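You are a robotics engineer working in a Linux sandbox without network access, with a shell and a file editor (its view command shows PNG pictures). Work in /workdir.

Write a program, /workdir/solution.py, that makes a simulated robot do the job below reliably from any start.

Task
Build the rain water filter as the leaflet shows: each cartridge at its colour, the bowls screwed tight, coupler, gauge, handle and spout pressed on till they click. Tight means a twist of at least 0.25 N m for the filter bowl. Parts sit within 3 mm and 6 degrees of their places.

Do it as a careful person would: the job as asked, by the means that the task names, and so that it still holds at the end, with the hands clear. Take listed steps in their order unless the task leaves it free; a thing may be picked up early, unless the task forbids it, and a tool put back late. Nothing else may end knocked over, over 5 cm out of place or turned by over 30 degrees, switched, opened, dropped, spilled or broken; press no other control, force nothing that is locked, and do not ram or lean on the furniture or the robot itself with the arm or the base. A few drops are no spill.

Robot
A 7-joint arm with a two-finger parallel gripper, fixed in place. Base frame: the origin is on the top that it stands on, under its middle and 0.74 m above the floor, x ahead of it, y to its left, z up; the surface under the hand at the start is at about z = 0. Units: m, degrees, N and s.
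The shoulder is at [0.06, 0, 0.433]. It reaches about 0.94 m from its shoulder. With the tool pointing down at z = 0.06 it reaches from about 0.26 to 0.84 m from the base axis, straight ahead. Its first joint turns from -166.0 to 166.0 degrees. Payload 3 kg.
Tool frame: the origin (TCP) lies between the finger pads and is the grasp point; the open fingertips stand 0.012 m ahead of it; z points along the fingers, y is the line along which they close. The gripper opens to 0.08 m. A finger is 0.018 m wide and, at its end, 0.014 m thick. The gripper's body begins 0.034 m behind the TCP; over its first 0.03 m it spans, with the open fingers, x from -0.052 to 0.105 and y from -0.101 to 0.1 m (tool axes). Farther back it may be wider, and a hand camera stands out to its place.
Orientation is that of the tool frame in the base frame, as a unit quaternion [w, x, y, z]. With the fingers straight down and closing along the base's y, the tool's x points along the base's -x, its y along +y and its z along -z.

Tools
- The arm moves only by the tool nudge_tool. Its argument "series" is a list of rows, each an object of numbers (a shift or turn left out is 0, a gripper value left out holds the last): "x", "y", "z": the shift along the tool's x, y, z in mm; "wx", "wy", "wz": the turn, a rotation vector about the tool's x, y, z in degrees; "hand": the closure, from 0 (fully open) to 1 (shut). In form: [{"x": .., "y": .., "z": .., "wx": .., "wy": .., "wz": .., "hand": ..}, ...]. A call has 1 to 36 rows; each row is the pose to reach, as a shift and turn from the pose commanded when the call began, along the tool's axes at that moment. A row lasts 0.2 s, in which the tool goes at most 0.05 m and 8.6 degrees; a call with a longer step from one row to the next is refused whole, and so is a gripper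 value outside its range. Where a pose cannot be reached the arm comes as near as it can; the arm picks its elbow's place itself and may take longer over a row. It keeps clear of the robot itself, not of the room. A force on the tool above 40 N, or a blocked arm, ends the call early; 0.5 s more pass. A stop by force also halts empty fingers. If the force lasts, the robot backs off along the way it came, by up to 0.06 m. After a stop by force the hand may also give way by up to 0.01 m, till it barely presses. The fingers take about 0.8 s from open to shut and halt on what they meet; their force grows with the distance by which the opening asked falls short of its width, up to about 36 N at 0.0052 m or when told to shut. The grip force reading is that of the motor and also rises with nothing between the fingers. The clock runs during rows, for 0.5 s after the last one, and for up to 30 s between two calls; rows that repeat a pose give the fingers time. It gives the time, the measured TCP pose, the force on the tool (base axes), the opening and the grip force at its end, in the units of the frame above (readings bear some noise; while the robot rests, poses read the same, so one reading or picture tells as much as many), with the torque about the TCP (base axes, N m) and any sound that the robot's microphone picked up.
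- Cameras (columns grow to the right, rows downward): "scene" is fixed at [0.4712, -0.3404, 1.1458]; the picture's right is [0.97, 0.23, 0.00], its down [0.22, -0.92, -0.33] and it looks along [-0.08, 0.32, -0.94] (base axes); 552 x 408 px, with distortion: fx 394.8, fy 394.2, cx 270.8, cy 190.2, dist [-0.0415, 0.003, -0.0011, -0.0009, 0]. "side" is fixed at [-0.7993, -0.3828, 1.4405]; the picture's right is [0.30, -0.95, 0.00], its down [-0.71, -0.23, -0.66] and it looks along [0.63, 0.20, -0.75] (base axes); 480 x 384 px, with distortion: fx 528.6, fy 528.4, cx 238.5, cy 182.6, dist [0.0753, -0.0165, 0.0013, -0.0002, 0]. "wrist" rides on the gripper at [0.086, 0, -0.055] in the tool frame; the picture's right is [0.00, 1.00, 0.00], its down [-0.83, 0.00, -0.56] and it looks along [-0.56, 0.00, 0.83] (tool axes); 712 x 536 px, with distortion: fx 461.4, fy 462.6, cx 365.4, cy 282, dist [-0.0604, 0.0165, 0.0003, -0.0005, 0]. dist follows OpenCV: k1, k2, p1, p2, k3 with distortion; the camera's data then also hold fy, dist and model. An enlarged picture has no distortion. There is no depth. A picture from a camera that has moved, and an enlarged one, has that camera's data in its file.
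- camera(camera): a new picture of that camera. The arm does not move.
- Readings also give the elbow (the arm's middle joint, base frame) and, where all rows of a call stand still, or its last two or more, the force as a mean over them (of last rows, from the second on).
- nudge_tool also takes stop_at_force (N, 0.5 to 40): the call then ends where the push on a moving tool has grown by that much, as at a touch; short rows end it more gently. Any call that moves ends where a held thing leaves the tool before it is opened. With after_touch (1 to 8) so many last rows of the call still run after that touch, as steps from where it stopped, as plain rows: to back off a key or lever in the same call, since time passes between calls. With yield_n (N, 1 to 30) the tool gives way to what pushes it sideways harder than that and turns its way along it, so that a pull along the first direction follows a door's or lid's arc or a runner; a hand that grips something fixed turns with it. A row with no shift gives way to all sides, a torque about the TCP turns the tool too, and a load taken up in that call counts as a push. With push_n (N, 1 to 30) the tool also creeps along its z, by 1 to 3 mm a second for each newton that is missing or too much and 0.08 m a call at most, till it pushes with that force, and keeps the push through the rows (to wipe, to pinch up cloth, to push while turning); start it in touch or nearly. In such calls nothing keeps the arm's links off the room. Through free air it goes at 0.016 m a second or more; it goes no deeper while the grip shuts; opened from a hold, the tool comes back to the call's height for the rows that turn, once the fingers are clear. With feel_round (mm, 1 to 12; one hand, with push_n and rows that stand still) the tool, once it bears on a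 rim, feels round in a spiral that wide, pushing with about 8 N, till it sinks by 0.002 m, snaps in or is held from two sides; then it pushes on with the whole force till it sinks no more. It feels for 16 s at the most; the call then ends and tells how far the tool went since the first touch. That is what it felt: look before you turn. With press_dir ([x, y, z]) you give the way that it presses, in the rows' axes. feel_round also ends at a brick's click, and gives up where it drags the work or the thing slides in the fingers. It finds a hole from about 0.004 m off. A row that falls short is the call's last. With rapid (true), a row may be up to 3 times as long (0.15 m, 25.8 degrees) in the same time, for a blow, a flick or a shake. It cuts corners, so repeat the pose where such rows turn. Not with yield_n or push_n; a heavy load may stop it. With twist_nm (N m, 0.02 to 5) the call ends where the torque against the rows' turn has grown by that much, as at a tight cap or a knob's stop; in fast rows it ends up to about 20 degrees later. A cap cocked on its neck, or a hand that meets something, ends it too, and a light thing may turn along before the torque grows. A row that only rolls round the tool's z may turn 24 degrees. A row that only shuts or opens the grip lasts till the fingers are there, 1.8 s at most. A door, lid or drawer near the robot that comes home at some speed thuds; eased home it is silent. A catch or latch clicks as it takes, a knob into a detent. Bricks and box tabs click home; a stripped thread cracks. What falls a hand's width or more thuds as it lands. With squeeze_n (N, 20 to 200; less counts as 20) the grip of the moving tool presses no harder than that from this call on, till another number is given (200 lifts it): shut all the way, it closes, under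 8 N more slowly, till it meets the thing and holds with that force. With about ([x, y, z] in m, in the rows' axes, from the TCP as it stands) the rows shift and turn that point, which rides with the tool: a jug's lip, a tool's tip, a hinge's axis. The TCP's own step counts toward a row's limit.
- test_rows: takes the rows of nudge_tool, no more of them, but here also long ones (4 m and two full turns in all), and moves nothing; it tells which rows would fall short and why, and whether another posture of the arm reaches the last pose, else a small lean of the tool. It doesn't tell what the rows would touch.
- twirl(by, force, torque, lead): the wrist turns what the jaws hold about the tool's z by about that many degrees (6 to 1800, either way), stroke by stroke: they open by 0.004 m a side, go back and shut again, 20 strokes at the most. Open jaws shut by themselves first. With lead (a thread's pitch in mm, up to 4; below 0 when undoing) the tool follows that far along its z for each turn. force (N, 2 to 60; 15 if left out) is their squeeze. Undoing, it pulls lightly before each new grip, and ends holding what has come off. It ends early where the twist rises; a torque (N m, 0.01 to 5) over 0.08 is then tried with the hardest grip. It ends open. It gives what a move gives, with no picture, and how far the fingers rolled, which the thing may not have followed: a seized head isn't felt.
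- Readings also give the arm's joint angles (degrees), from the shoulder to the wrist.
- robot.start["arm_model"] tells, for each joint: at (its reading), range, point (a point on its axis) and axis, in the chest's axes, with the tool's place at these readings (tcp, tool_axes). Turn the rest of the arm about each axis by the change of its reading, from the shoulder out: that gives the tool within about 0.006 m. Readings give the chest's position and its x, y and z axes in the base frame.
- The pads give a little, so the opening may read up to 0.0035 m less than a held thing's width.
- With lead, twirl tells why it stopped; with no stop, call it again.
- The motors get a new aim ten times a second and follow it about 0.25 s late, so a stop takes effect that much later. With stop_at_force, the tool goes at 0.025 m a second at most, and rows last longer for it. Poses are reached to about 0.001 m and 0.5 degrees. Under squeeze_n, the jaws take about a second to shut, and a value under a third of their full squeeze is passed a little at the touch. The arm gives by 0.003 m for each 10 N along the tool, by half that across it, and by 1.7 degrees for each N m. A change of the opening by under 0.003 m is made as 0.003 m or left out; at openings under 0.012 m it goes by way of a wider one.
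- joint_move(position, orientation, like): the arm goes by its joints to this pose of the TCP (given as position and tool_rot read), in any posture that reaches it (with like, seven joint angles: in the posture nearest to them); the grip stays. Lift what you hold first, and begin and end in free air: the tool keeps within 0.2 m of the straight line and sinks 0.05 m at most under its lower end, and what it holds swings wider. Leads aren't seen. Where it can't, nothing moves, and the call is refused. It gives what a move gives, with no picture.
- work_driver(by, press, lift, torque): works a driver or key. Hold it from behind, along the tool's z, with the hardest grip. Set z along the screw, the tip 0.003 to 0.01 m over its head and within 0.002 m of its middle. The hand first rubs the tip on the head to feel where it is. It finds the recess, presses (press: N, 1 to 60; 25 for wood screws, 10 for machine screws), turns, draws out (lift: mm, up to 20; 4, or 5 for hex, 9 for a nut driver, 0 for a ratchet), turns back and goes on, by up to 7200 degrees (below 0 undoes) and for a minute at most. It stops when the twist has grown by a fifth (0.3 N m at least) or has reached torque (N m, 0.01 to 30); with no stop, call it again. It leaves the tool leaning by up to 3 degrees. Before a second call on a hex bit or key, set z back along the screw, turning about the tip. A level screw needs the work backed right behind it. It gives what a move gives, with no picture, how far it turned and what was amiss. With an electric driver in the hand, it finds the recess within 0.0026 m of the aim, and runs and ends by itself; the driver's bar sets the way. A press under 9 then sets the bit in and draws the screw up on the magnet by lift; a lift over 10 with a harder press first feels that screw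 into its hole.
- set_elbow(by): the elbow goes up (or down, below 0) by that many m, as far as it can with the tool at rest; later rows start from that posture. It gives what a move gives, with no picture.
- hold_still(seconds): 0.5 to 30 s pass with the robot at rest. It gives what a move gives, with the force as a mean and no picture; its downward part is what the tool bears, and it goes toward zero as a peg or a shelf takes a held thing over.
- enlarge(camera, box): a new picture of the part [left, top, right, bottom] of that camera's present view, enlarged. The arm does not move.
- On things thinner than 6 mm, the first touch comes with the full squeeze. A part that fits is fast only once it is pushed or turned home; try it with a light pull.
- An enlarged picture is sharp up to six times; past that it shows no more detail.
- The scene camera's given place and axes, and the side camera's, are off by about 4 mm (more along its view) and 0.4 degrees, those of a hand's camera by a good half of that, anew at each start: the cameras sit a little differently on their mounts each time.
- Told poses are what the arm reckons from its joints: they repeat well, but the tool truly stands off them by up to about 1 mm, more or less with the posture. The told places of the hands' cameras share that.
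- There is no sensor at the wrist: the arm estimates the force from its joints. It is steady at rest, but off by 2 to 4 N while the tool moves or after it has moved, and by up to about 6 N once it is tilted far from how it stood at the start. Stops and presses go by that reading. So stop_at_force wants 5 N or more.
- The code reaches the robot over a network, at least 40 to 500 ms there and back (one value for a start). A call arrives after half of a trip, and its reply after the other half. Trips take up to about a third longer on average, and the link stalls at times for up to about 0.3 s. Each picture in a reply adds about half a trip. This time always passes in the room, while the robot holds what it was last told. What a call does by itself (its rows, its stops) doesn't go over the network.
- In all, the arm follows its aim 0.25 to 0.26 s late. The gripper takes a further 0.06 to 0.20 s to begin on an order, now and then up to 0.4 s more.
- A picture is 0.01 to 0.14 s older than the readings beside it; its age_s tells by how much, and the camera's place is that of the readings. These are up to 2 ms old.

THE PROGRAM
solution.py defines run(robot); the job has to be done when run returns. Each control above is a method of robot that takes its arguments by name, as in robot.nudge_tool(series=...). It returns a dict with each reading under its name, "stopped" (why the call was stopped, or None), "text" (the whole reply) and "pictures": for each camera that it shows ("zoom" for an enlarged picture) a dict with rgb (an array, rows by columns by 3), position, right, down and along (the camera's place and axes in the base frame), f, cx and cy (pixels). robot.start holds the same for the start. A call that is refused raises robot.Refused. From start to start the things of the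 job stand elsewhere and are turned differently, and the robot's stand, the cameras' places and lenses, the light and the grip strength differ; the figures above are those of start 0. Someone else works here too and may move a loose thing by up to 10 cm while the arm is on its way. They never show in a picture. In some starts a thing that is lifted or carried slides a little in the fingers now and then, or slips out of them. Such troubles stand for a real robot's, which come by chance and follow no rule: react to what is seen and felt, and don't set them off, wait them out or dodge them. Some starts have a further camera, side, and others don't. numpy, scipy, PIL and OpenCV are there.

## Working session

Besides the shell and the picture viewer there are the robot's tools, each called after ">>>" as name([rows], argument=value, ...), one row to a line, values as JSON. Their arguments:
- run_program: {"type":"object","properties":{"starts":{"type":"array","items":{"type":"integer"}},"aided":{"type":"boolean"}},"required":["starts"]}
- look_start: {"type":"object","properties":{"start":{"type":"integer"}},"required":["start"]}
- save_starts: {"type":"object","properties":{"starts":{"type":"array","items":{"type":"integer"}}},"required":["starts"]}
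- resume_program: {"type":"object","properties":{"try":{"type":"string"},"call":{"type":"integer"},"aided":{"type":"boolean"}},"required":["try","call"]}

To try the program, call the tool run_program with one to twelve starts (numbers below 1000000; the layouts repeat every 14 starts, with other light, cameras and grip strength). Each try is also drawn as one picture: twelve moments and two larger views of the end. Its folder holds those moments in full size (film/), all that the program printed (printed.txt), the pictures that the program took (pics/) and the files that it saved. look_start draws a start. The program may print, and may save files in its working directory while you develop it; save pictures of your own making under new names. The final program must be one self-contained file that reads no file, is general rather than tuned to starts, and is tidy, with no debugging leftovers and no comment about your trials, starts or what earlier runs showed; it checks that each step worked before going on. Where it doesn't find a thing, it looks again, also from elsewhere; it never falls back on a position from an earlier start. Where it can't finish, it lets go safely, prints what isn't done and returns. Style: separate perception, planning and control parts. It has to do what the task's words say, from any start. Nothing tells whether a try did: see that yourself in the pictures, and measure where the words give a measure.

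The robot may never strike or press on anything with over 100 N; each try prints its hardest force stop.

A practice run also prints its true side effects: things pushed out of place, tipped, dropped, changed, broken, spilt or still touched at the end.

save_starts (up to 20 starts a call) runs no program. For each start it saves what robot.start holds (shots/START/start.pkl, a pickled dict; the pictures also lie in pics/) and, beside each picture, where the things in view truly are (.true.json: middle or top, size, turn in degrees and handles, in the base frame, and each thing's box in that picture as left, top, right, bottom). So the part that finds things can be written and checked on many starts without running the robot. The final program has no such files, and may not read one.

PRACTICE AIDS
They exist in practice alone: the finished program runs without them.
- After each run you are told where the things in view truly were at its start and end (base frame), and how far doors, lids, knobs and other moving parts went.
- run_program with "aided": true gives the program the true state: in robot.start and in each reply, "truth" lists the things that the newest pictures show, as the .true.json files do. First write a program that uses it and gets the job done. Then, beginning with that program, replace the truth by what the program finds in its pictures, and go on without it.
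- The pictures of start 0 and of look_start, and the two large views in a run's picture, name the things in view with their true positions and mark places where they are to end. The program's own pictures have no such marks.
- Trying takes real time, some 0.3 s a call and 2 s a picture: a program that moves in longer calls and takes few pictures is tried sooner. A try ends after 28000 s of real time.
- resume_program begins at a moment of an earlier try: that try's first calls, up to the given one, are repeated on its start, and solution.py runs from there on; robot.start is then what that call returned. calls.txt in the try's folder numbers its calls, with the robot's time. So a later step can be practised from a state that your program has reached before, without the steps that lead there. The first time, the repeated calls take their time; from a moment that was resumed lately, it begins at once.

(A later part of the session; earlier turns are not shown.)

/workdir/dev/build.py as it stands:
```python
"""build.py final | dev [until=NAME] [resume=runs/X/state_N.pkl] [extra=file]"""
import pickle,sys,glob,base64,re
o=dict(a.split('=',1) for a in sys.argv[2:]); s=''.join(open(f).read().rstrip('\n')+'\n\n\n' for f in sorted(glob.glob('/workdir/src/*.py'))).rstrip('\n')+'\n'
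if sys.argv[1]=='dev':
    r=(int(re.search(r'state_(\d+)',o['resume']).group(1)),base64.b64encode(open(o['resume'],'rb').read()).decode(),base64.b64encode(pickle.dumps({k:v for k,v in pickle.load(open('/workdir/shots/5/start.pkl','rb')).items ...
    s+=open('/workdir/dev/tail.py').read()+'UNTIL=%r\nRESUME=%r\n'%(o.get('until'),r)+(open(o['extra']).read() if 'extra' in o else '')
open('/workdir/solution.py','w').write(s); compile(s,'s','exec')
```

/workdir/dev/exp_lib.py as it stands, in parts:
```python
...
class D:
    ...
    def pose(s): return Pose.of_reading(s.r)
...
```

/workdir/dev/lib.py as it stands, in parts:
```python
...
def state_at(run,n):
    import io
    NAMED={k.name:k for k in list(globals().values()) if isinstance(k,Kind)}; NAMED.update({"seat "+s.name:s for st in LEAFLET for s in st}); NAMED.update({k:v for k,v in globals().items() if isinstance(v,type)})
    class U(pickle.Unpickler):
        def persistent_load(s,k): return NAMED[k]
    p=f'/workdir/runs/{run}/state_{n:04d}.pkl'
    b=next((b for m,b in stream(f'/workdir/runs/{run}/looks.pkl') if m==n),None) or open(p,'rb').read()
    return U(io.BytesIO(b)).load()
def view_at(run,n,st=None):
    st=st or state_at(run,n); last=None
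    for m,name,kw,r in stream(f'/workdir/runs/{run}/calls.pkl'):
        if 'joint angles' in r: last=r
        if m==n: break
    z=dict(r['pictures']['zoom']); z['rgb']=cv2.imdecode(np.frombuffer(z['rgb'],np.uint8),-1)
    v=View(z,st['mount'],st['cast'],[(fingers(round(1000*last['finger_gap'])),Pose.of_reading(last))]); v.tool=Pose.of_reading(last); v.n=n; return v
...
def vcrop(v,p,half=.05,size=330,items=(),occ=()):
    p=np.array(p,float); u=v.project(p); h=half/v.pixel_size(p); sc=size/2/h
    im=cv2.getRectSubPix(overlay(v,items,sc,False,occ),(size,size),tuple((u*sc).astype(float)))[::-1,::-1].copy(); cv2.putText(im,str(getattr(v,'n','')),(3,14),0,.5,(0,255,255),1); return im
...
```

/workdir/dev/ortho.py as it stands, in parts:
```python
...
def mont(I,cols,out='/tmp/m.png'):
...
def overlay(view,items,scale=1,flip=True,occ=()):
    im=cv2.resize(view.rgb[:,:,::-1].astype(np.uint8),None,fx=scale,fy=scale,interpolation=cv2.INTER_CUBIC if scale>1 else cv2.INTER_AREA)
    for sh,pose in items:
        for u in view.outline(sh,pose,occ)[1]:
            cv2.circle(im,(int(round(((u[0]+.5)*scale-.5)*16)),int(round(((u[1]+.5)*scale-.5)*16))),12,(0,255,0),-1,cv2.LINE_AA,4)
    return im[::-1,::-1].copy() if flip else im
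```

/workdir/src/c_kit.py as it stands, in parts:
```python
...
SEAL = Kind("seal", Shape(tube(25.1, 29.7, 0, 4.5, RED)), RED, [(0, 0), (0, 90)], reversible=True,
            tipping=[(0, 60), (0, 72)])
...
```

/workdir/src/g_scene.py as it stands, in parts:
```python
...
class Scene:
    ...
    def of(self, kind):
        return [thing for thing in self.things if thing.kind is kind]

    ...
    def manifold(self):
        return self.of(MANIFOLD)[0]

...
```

```bash
cd /workdir && sed -n '/===== seal/,$p' runs/042_start111/log.txt | grep -v "correction\|study" | sed -n '30,100p' | cut -c1-190
```

```text
 176  412 nudge_tool STOP stopped in row 29: the force on the tool changed by as much as was ask None F [0.5, 0.9, 0.9] p [0.2231, 0.0942, 0.0706]
 179  417 height_at seal 12.8
 188  426 enter cost 2.0 tilt 0 w 52 pitch 0 p [215. 120.  56.] q [  57.   10.  -29.  162. -154.  -11.    3.]
 191  431 nudge_tool STOP stopped in row 13: the force on the tool changed by as much as was ask None F [1.5, -0.5, 0.1] p [0.216, 0.1202, 0.07]
 200  450 press limit 30.0 load [ 1.8 -2.5 30.8] over floor 5.8
 205  461 height_at seal -0.7
 205  461 ===== seal 1 [1093 MB]
 210  466 enter cost 0.1 tilt 0 w 5 pitch 0 p [371. 257.  28.] q [  40.   12.   -0.  155.    0.   13. -133.]
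 211  467 find_again seal [376.1 282.7  16.2] d [ 1.1 -1.3  0.1] tilt 0
 213  471 find_again seal [376.2 282.6  16.2] d [ 0.1 -0.1 -0. ] tilt 0
 216  474 shut gap 4.5 force 44.0
 220  483 refused joint_move it found no way there; nothing moved
 221  484 joint_move STOP the held thing left the tool; the commanded pose is now the measured o thud F [2.0, 0.0, 3.3] p [0.5091, 0.3394, 0.295]
 222  485 >> seal 1: it has slipped out of the fingers
 222  485 ===== seal 1 [1093 MB]
 225  489 find_parts missing []
 227  491 find_again seal [593.2 400.    0.3] d [-0.1 -0.3  0.1] tilt 0
 231  497 enter cost 0.0 tilt 0 w 5 pitch 0 p [606. 424.  12.] q [38. 45.  0. 92. -0. 43. 67.]
 232  498 find_again seal [593.7 400.7   0.2] d [ 0.6  0.6 -0.1] tilt 0
 234  505 find_again seal None
 234  505 >> seal 1: it is not where it was
 235  508 ===== seal 1 [1093 MB]
 237  510 find_parts missing []
 239  512 find_again seal [668.7 441.2   0.2] d [-0.3  0.2  0.2] tilt 0
 241  514 enter cost 0.3 tilt 0 w 5 pitch 0 p [656. 417.  12.] q [34. 52.  1. 80. -1. 48. 63.]
 242  515 find_again seal [668.4 441.4   0.3] d [-0.4  0.2  0.1] tilt 0
 244  519 find_again seal [668.  441.6   0.3] d [-0.4  0.2 -0. ] tilt 0
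 245  520 nudge_tool STOP stopped in row 4: the force on the tool changed by as much as was aske None F [0.0, -1.2, 0.9] p [0.6569, 0.4176, 0.0359]
 245  520 >> seal 1: something is in the way
 246  521 nudge_tool STOP stopped in row 2: the force on the tool changed by as much as was aske None F [-1.7, -2.6, 5.1] p [0.6594, 0.4201, 0.0318]
 247  524 ===== seal 1 [1093 MB]
 250  526 enter cost 0.6 tilt 0 w 5 pitch 0 p [653. 464.  12.] q [36. 57.  3. 70. -4. 53.  7.]
 251  527 find_again seal [668.1 441.1   0.4] d [ 0.2 -0.5  0.1] tilt 0
 253  531 find_again seal [667.3 441.5   0.3] d [-0.9  0.4 -0.1] tilt 0
 254  532 nudge_tool STOP stopped in row 4: the force on the tool changed by as much as was aske None F [-1.9, -1.6, 3.6] p [0.6537, 0.4643, 0.0356]
 254  532 >> seal 1: something is in the way
 255  533 nudge_tool STOP stopped in row 2: the force on the tool changed by as much as was aske None F [-6.3, -0.8, 9.4] p [0.6564, 0.4643, 0.0322]
 256  535 ===== seal 1 [1093 MB]
 259  538 enter cost 0.8 tilt 0 w 5 pitch 0 p [655. 417.  12.] q [ 62.  60. -38.  79.  40.  55.  43.]
 260  539 find_again seal [668.3 441.8   0.5] d [1.  0.3 0.1] tilt 0
 262  543 find_again seal [667.7 442.1   0.7] d [-0.6  0.3  0.2] tilt 0
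 263  544 nudge_tool STOP stopped in row 4: the force on the tool changed by as much as was aske None F [0.4, 1.8, 0.7] p [0.6558, 0.4191, 0.0362]
 263  544 >> seal 1: something is in the way
 264  544 nudge_tool STOP stopped in row 2: the force on the tool changed by as much as was aske None F [-0.5, 0.5, 2.0] p [0.6581, 0.4203, 0.0334]
 265  547 ===== seal 1 [1093 MB]
 268  550 enter cost 1.1 tilt 0 w 5 pitch 0 p [669. 415.  13.] q [  7.  62.  40.  75. -42.  58.  51.]
 269  552 find_again seal [668.4 441.1   0.2] d [ 0.7 -1.  -0.5] tilt 0
 271  555 find_again seal [667.9 441.2   0. ] d [-0.5  0.1 -0.1] tilt 0
 272  556 nudge_tool STOP stopped in row 6: the force on the tool changed by as much as was aske None F [-0.7, -0.2, 2.7] p [0.6701, 0.4149, 0.0249]
 272  556 >> seal 1: something is in the way
 273  557 nudge_tool STOP stopped in row 3: the force on the tool changed by as much as was aske None F [-0.2, 0.7, 2.9] p [0.6702, 0.4146, 0.0247]
 274  560 ===== seal 1 [1093 MB]
 279  564 enter cost 1.2 tilt 0 w 5 pitch 0 p [653. 464.  12.] q [ 58.  62. -31.  69.  32.  57.  -9.]
 280  565 find_again seal [667.9 441.7   0.4] d [0.  0.5 0.4] tilt 0
 282  569 find_again seal [667.2 441.9   0.6] d [-0.7  0.2  0.2] tilt 0
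 283  570 nudge_tool STOP stopped in row 4: the force on the tool changed by as much as was aske None F [-1.7, 1.6, 1.4] p [0.6528, 0.4653, 0.0361]
 283  570 >> seal 1: something is in the way
 284  571 nudge_tool STOP stopped in row 2: the force on the tool changed by as much as was aske None F [-2.6, 0.8, -0.1] p [0.6546, 0.4662, 0.0336]
 285  574 >> GIVEN UP seal 1
 285  574 ===== withdrawing [1093 MB]
 285  574 ===== withdrawing [1093 MB]
 288  578 >> Not done: seal 1, cartridge 1, cartridge 2, cartridge 3, plug 1, plug 2, plug 3, bowl 1, bowl 2, bowl 3, strainer, coupler, gauge, spout, handle
 288  578 end
```

```bash
cd /workdir && sed -n '/===== seal/,$p' runs/042_start105/log.txt | grep -v "correction\|study" | cut -c1-170 | head -120
```

```text
  98  308 ===== seal 3 [829 MB]
 103  315 enter cost 1.0 tilt 15 w 5 pitch 15 p [336.  73.  30.] q [   1.    2.   13.  166.    7.   26. -173.]
 104  316 find_again seal [339.5  45.6  15.9] d [ 0.5 -0.1  0.1] tilt 0
 106  319 find_again seal [339.6  45.7  16.1] d [0.1 0.1 0.2] tilt 0
 109  323 shut gap 3.5 force 41.1
 114  332 refused joint_move it found no way there; nothing moved
 117  335 refused joint_move it found no way there; nothing moved
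 121  341 enter cost 1.8 tilt 15 w 5 pitch 15 p [211.  52.  72.] q [  36.   18.  -30.  159. -153.  -23.  -21.]
 122  342 fit_held seal 0.78 d [-1.9  0.4  0.4] [-0.8 11.1  0.5]
 122  342 >> seal 3: it has shifted in the fingers
 123  344 ===== seal 3 [829 MB]
 125  346 enter cost 2.8 tilt 26 w 5 pitch 26 p [216.  52.  72.] q [  18.   34.  -13.  147. -157.  -28.  -17.]
 126  347 fit_held seal 0.77 d [ 1.2 -0.5 -1.1] [ 0.1  0.2 -0.2]
 128  351 fit_held seal 0.72 d [-0.5 -0.   0.4] [ 0.1 -0.1  0. ]
 130  357 nudge_tool STOP stopped in row 28: the force on the tool changed by as much as was ask None F [0.0, -0.7, 1.9] p [0.2163, 0.0512, 0.0733]
 133  360 height_at seal 14.5
 144  369 enter cost 2.5 tilt 15 w 52 pitch 15 p [209.  23.  58.] q [-16.  18.  34. 160. 156. -22.  27.]
 147  373 nudge_tool STOP stopped in row 12: the force on the tool changed by as much as was ask None F [0.2, -0.2, 3.9] p [0.2098, 0.0237, 0.0738]
 154  381 press limit 30.0 load [-0.1  2.9 30.8] over floor 14.4
 156  383 press limit 36.0 load [-0.3  3.9 37.6] over floor 14.3
 162  392 height_at seal 6.8
 162  392 >> seal 3: it is not yet home
 162  392 ===== seal 3 [829 MB]
 163  393 height_at seal 6.6
 172  399 enter cost 2.5 tilt 15 w 52 pitch 15 p [209.  23.  58.] q [  44.   19.  -41.  160. -154.  -23.  -37.]
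 175  404 nudge_tool STOP stopped in row 19: the force on the tool changed by as much as was ask None F [-0.1, -0.3, 2.6] p [0.2093, 0.0227, 0.0676]
 180  409 press limit 30.0 load [ 2.5 -3.9 32.9] over floor 14.7
 182  411 press limit 36.0 load [ 0.9 -1.9 36.2] over floor 14.6
 188  419 height_at seal None
 192  423 height_at seal 0.6
 192  423 >> seal 3: it is not yet home
 192  423 ===== seal 3 [829 MB]
 193  424 height_at seal 1.0
 201  431 enter cost 2.9 tilt 15 w 52 pitch 15 p [209.  26.  58.] q [-46.  24.  59. 162. 144. -23.  63.]
 204  436 nudge_tool STOP stopped in row 18: the force on the tool changed by as much as was ask None F [0.2, -0.5, 2.9] p [0.2101, 0.0264, 0.0683]
 209  442 press limit 30.0 load [ 3.   3.8 31. ] over floor 14.9
 211  443 nudge_tool STOP stopped in row 2: the force on the tool passed its limit at 44 N (the  None F [0.4, -0.1, 6.1] p [0.2097, 0.0262, 0.0677]
 211  443 press limit 36.0 load [1.9 1.3 3.5] over floor 15.4
 214  447 height_at seal None
 218  451 height_at seal 0.5
 218  451 >> seal 3: it is not yet home
 218  451 ===== seal 3 [829 MB]
 219  452 height_at seal 0.9
 225  457 enter cost 3.2 tilt 45 w 52 pitch 45 p [216.  24.  59.] q [ -8.   4.   7. 169.  12.  52.   3.]
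 228  462 nudge_tool STOP stopped in row 19: the force on the tool changed by as much as was ask None F [-0.1, -1.1, 2.7] p [0.2165, 0.0246, 0.0686]
 233  469 press limit 30.0 load [-4.   1.5 33.6] over floor 14.1
 234  470 press limit 36.0 load [-4.5  1.7 38. ] over floor 14.0
 241  480 height_at seal 7.5
 241  480 >> seal 3: it is not yet home
 241  480 ===== seal 2 [829 MB]
 247  486 enter cost 0.2 tilt 0 w 5 pitch 0 p [369. 157.  28.] q [  28.    7.   -1.  164.    1.    9. -101.]
 248  487 find_again seal [348.1 140.1  16. ] d [ 0.2 -0.1  0.3] tilt 0
 250  490 find_again seal [348.3 139.8  15.9] d [ 0.2 -0.3 -0.1] tilt 0
 253  494 shut gap 4.4 force 41.5
 258  502 refused joint_move it found no way there; nothing moved
 261  505 refused joint_move it found no way there; nothing moved
 265  509 enter cost 1.6 tilt 0 w 5 pitch 0 p [214. 147.  70.] q [ 24.  11.  29. 159. 153. -12.  79.]
 266  510 fit_held seal 0.75 d [ 0.1 -0.6 -0.3] [ 0.3 -0.7 -0. ]
 268  515 fit_held seal 0.71 d [-1.1  0.8  0.6] [-0.5 -0.2  0.1]
 270  518 fit_held seal 0.71 d [-0.1  0.3  0.8] [-0.3 -0.1 -0. ]
 272  525 nudge_tool STOP stopped in row 30: the force on the tool changed by as much as was ask None F [-0.5, -1.4, 2.1] p [0.2165, 0.1473, 0.0705]
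 275  529 height_at seal 13.9
 279  531 enter cost 2.1 tilt 0 w 52 pitch 0 p [214. 120.  56.] q [ 20.   9.  27. 162. 156. -11.  71.]
 282  536 nudge_tool STOP stopped in row 13: the force on the tool changed by as much as was ask None F [0.2, -0.5, 2.3] p [0.2146, 0.1197, 0.0703]
 291  551 press limit 30.0 load [-0.4  1.3 31.9] over floor 6.5
 296  562 height_at seal -0.8
 296  562 ===== seal 1 [829 MB]
 302  567 enter cost 1.3 tilt 0 w 5 pitch 0 p [350. -67.  28.] q [ 81.  26. -73. 165.  76.  25.  67.]
 303  568 find_again seal [333.7 -46.3  16.1] d [3.5 2.6 0.2] tilt 0
 305  572 find_again seal [333.9 -46.5  15.8] d [ 0.2 -0.3 -0.2] tilt 0
 308  576 shut gap 4.4 force 41.0
 313  588 refused joint_move it found no way there; nothing moved
 317  593 enter cost 1.5 tilt 0 w 5 pitch 0 p [214. 242.  70.] q [ 39.  19.  25. 145. 155. -19. -93.]
 318  594 fit_held seal 0.19 d [ 0.  -0.3 -1.8] [-0.4  8.9  0. ]
 319  595 nudge_tool STOP stopped in row 1: the held thing left the tool; the commanded pose is  None F [-0.8, -1.4, 2.8] p [0.2145, 0.2412, 0.1613]
 319  595 >> seal 1: it has slipped out of the fingers
 320  595 ===== seal 1 [829 MB]
 325  604 find_parts missing []
 327  608 find_again seal [220.5 213.9  51.2] d [0.9 0.1 0.9] tilt 25
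 327  608 >> seal 1: the hand cannot get at it
 327  608 ===== seal 1 [829 MB]
 329  610 find_again seal [222.6 212.1  50.3] d [ 2.1 -1.8 -0.9] tilt 25
 329  610 >> seal 1: the hand cannot get at it
 329  610 ===== seal 1 [829 MB]
 333  614 find_again seal [220.6 214.5  52.1] d [-2.   2.4  1.8] tilt 25
 333  614 >> seal 1: the hand cannot get at it
 333  614 ===== seal 1 [829 MB]
 335  618 find_again seal [220.  213.8  51.3] d [-0.5 -0.7 -0.8] tilt 25
 335  618 >> seal 1: the hand cannot get at it
 335  618 ===== seal 3 [829 MB]
 336  620 height_at seal 0.2
 343  624 enter cost 2.5 tilt 15 w 52 pitch 15 p [209.  23.  58.] q [-16.  18.  34. 160. 156. -22.  27.]
 346  629 nudge_tool STOP stopped in row 14: the force on the tool changed by as much as was ask None F [-1.4, -1.1, 2.2] p [0.2097, 0.0232, 0.0709]
 352  636 press limit 30.0 load [ 0.7  4.8 31.1] over floor 14.9
 354  639 press limit 36.0 load [ 2.6  3.1 37.1] over floor 14.8
 361  649 height_at seal 6.6
 361  649 >> seal 3: it is not yet home
 361  649 ===== seal 3 [829 MB]
 362  651 height_at seal 6.6
 372  659 enter cost 2.5 tilt 15 w 52 pitch 15 p [209.  23.  58.] q [  44.   19.  -41.  160. -154.  -23.  -37.]
 375  664 nudge_tool STOP stopped in row 18: the force on the tool changed by as much as was ask None F [0.2, -1.1, 3.9] p [0.2091, 0.0235, 0.0677]
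 380  669 press limit 30.0 load [ 1.3 -1.2 29.3] over floor 14.2
 384  672 press limit 36.0 load [ 1.5 -2.1 34.9] over floor 13.4
 391  682 height_at seal 5.1
 391  682 >> seal 3: it is not yet home
 391  682 >> GIVEN UP seal 3
 391  682 ===== withdrawing [829 MB]
 391  682 ===== withdrawing [829 MB]
 395  686 >> Not done: seal 1, seal 3, cartridge 1, cartridge 2, cartridge 3, plug 1, plug 2, plug 3, bowl 1, bowl 2, bowl 3, strainer, coupler, gauge, spout, handle
 395  686 end
```

```bash
cd /workdir && python dev/build.py final && grep -c "DROP\|pickle" solution.py; tail -3 runs/042_start100/log.txt | cut -c1-100
```

```text
0
2242 3982 ===== withdrawing [813 MB]
2243 3984 >> The filter is built.
2243 3984 end
```

>>> run_program(starts=[122,131])

```text
start 122: the program ran to its end; ended at 849 s after 394 calls; force stops 2, the hardest at 50 N; side effects: none; picture: runs/043_start122/film.png
truly, at the start (base frame, m): bowl seal middle [0.572, -0.323, 0.018], turned -175.0 degrees; mesh cartridge middle [0.804, -0.217, 0.045], turned -153.0 degrees; cartridge plug middle [0.178, -0.409, 0.014], turned -122.0 degrees; bowl seal middle [0.477, -0.332, 0.018], turned -175.0 degrees; sediment cartridge middle [0.675, -0.318, 0.045], turned 11.0 degrees; cartridge plug middle [0.189, -0.175, 0.014], turned 118.0 degrees; bowl seal middle [0.383, -0.341, 0.018], turned -175.0 degrees; carbon cartridge middle [0.685, -0.085, 0.045], turned 172.0 degrees; cartridge plug middle [0.225, -0.301, 0.014], turned -7.0 degrees; inlet strainer middle [0.313, -0.349, 0.014], turned -127.0 degrees; filter bowl middle [0.879, -0.113, 0.029], turned -29.0 degrees; filter bowl middle [0.89, -0.299, 0.065], turned -161.0 degrees; filter bowl middle [0.806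, -0.347, 0.029], turned 119.0 degrees; hose coupler middle [0.128, -0.277, 0.062], turned -177.0 degrees; pressure gauge middle [0.063, -0.218, 0.028], turned -177.0 degrees; tap handle middle [0.001, -0.221, 0.041], turned -177.0 degrees
truly, at the end (base frame, m): bowl seal middle [0.471, -0.215, 0.047], turned 157.0 degrees; mesh cartridge middle [0.804, -0.217, 0.045], turned -153.0 degrees; cartridge plug middle [0.178, -0.409, 0.014], turned -122.0 degrees; bowl seal middle [0.471, -0.216, 0.042], turned -96.0 degrees; sediment cartridge middle [0.675, -0.318, 0.045], turned 11.0 degrees; cartridge plug middle [0.189, -0.175, 0.014], turned 118.0 degrees; bowl seal middle [0.375, -0.216, 0.042], turned -169.0 degrees; carbon cartridge middle [0.685, -0.085, 0.045], turned 172.0 degrees; cartridge plug middle [0.225, -0.301, 0.014], turned -7.0 degrees; inlet strainer middle [0.313, -0.349, 0.014], turned -127.0 degrees; filter bowl middle [0.879, -0.113, 0.029], turned -29.0 degrees; filter bowl middle [0.89, -0.299, 0.065], turned -161.0 degrees; filter bowl middle [0.806, -0.347, 0.029], turned 119.0 degrees; hose coupler middle [0.128, -0.277, 0.062], turned -177.0 degrees; pressure gauge middle [0.063, -0.218, 0.028], turned -177.0 degrees; tap handle middle [0.001, -0.221, 0.041], turned -177.0 degrees
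clearing: it lies otherwise than it seemed
seal 2: it has slipped out of the fingers
seal 2: the hand cannot get at it
seal 2: the hand cannot get at it
seal 2: it is not yet home
seal 2: it is not yet home
seal 1: the hand cannot get at it
seal 1: the hand cannot get at it
seal 1: the hand cannot get at it
seal 1: the hand cannot get at it
seal 1: the hand cannot get at it
seal 2: it is not yet home
seal 2: it is not yet home
seal 2: it is not yet home
seal 2: it is not yet home
seal 2: it is not yet home
seal 1: the hand cannot get at it
seal 1: the hand cannot get at it
seal 1: the hand cannot get at it
seal 1: the hand cannot get at it
seal 1: the hand cannot get at it
seal 2: it is not yet home
seal 2: it is not yet home
Not done: seal 1, seal 2, cartridge 1, cartridge 2, cartridge 3, plug 1, plug 2, plug 3, bowl 1, bowl 2, bowl 3, strainer, coupler, gauge, spout, handle

start 131: the program ran to its end; ended at 1755 s after 797 calls; force stops 0; side effects: none; picture: runs/043_start131/film.png
truly, at the start (base frame, m): bowl seal middle [0.527, 0.055, 0.018], turned -139.0 degrees; mesh cartridge middle [0.584, 0.287, 0.045], turned -158.0 degrees; cartridge plug middle [0.253, 0.089, 0.014], turned -51.0 degrees; bowl seal middle [0.456, -0.008, 0.018], turned -139.0 degrees; sediment cartridge middle [0.613, 0.202, 0.045], turned 117.0 degrees; cartridge plug middle [0.369, -0.202, 0.014], turned -10.0 degrees; bowl seal middle [0.384, -0.071, 0.018], turned -139.0 degrees; carbon cartridge middle [0.377, 0.299, 0.045], turned -43.0 degrees; cartridge plug middle [0.271, -0.223, 0.014], turned 158.0 degrees; inlet strainer middle [0.035, -0.349, 0.014], turned 8.0 degrees; filter bowl middle [0.575, 0.441, 0.029], turned 138.0 degrees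; filter bowl middle [0.697, 0.362, 0.065], turned -141.0 degrees; filter bowl middle [0.8, 0.289, 0.029], turned -19.0 degrees; hose coupler middle [0.206, -0.243, 0.062], turned -132.0 degrees; pressure gauge middle [0.119, -0.247, 0.028], turned -132.0 degrees; tap handle middle [0.077, -0.293, 0.041], turned -132.0 degrees
truly, at the end (base frame, m): bowl seal middle [0.446, 0.142, 0.042], turned 154.0 degrees; mesh cartridge middle [0.445, 0.141, 0.103], turned -149.0 degrees; cartridge plug middle [0.311, 0.007, 0.152], turned 130.0 degrees; bowl seal middle [0.378, 0.074, 0.042], turned -110.0 degrees; sediment cartridge middle [0.378, 0.074, 0.103], turned 174.0 degrees; cartridge plug middle [0.377, 0.074, 0.152], turned 43.0 degrees; bowl seal middle [0.31, 0.007, 0.042], turned -113.0 degrees; carbon cartridge middle [0.311, 0.007, 0.103], turned -80.0 degrees; cartridge plug middle [0.445, 0.141, 0.152], turned 162.0 degrees; filter bowl middle [0.311, 0.007, 0.11], turned 133.0 degrees; filter bowl middle [0.378, 0.074, 0.11], turned 17.0 degrees; filter bowl middle [0.445, 0.142, 0.11], turned 35.0 degrees; hose coupler middle [0.525, 0.182, 0.087], turned -74.0 degrees; pressure gauge middle [0.119, -0.247, 0.028], turned -132.0 degrees; tap handle middle [0.077, -0.293, 0.041], turned -132.0 degrees; swan neck spout middle [0.103, -0.357, 0.085], turned -42.0 degrees
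bowl 1: it is not where it was
bowl 1: it has slipped out of the fingers
strainer: it has slipped out of the fingers
gauge: it lies otherwise than it seemed
gauge: the hand cannot get at it
gauge: the hand cannot get at it
gauge: the hand cannot get at it
gauge: the hand cannot get at it
gauge: the hand cannot get at it
gauge: the hand cannot get at it
gauge: the hand cannot get at it
gauge: the hand cannot get at it
gauge: the hand cannot get at it
gauge: the hand cannot get at it
gauge: the hand cannot get at it
Not done: gauge, spout, handle
```

```bash
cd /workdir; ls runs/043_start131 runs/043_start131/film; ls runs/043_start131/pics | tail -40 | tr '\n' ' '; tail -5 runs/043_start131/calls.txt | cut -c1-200
```

```text
runs/043_start131:
calls.txt
film
film.png
pics
printed.txt
solution.py

runs/043_start131/film:
00_0s.png
01_52s.png
02_133s.png
03_198s.png
04_289s.png
05_403s.png
06_622s.png
07_859s.png
08_1062s.png
09_1240s.png
10_1536s.png
11_1755s.png
740_zoom.json 740_zoom.png 749_zoom.json 749_zoom.png 751_zoom.json 751_zoom.png 774_zoom.json 774_zoom.png 779_zoom.json 779_zoom.png 781_zoom.json 781_zoom.png 792_zoom.json 792_zoom.png 794_zoom.json 794_zoom.png 806_zoom.json 806_zoom.png 815_zoom.json 815_zoom.png 818_zoom.json 818_zoom.png 820_zoom.json 820_zoom.png 824_zoom.json 824_zoom.png 829_zoom.json 829_zoom.png 834_zoom.json 834_zoom.png 836_zoom.json 836_zoom.png 839_zoom.json 839_zoom.png 843_zoom.json 843_zoom.png 850_zoom.json 850_zoom.png 852_zoom.json 852_zoom.png 793 1745.6 s enlarge
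794 1748.1 s joint_move
795 1750.2 s joint_move
796 1752.5 s joint_move
797 1754.8 s joint_move
```

```bash
cd /workdir && cat > /tmp/v.py <<'E'
exec(open('/workdir/dev/lib.py').read())
ims=[]
for run,ns,half in (('042_start111',(239,242,253),None),('042_start105',(162,192,241),.06),('042_start105',(327,329,333),.06)):
    for n in ns:
        st=state_at(run,n); v=view_at(run,n,st); S=st['scene']
        if half is None: im=cv2.resize(overlay(v,[t.body for t in S.of(SEAL)],1,False),(520,391))[::-1,::-1].copy(); im=cv2.copyMakeBorder(im,0,0,0,0,0)
        else:
            p=S.manifold.pose((-.095 if n<300 else .095,0,.05)); im=cv2.resize(vcrop(v,p,half,520,[t.body for t in S.of(SEAL)] if n>300 else []),(520,520))[65:456]
        ims.append(im)
mont(ims,3)
E
python /tmp/v.py
```

```text
(no output)
```

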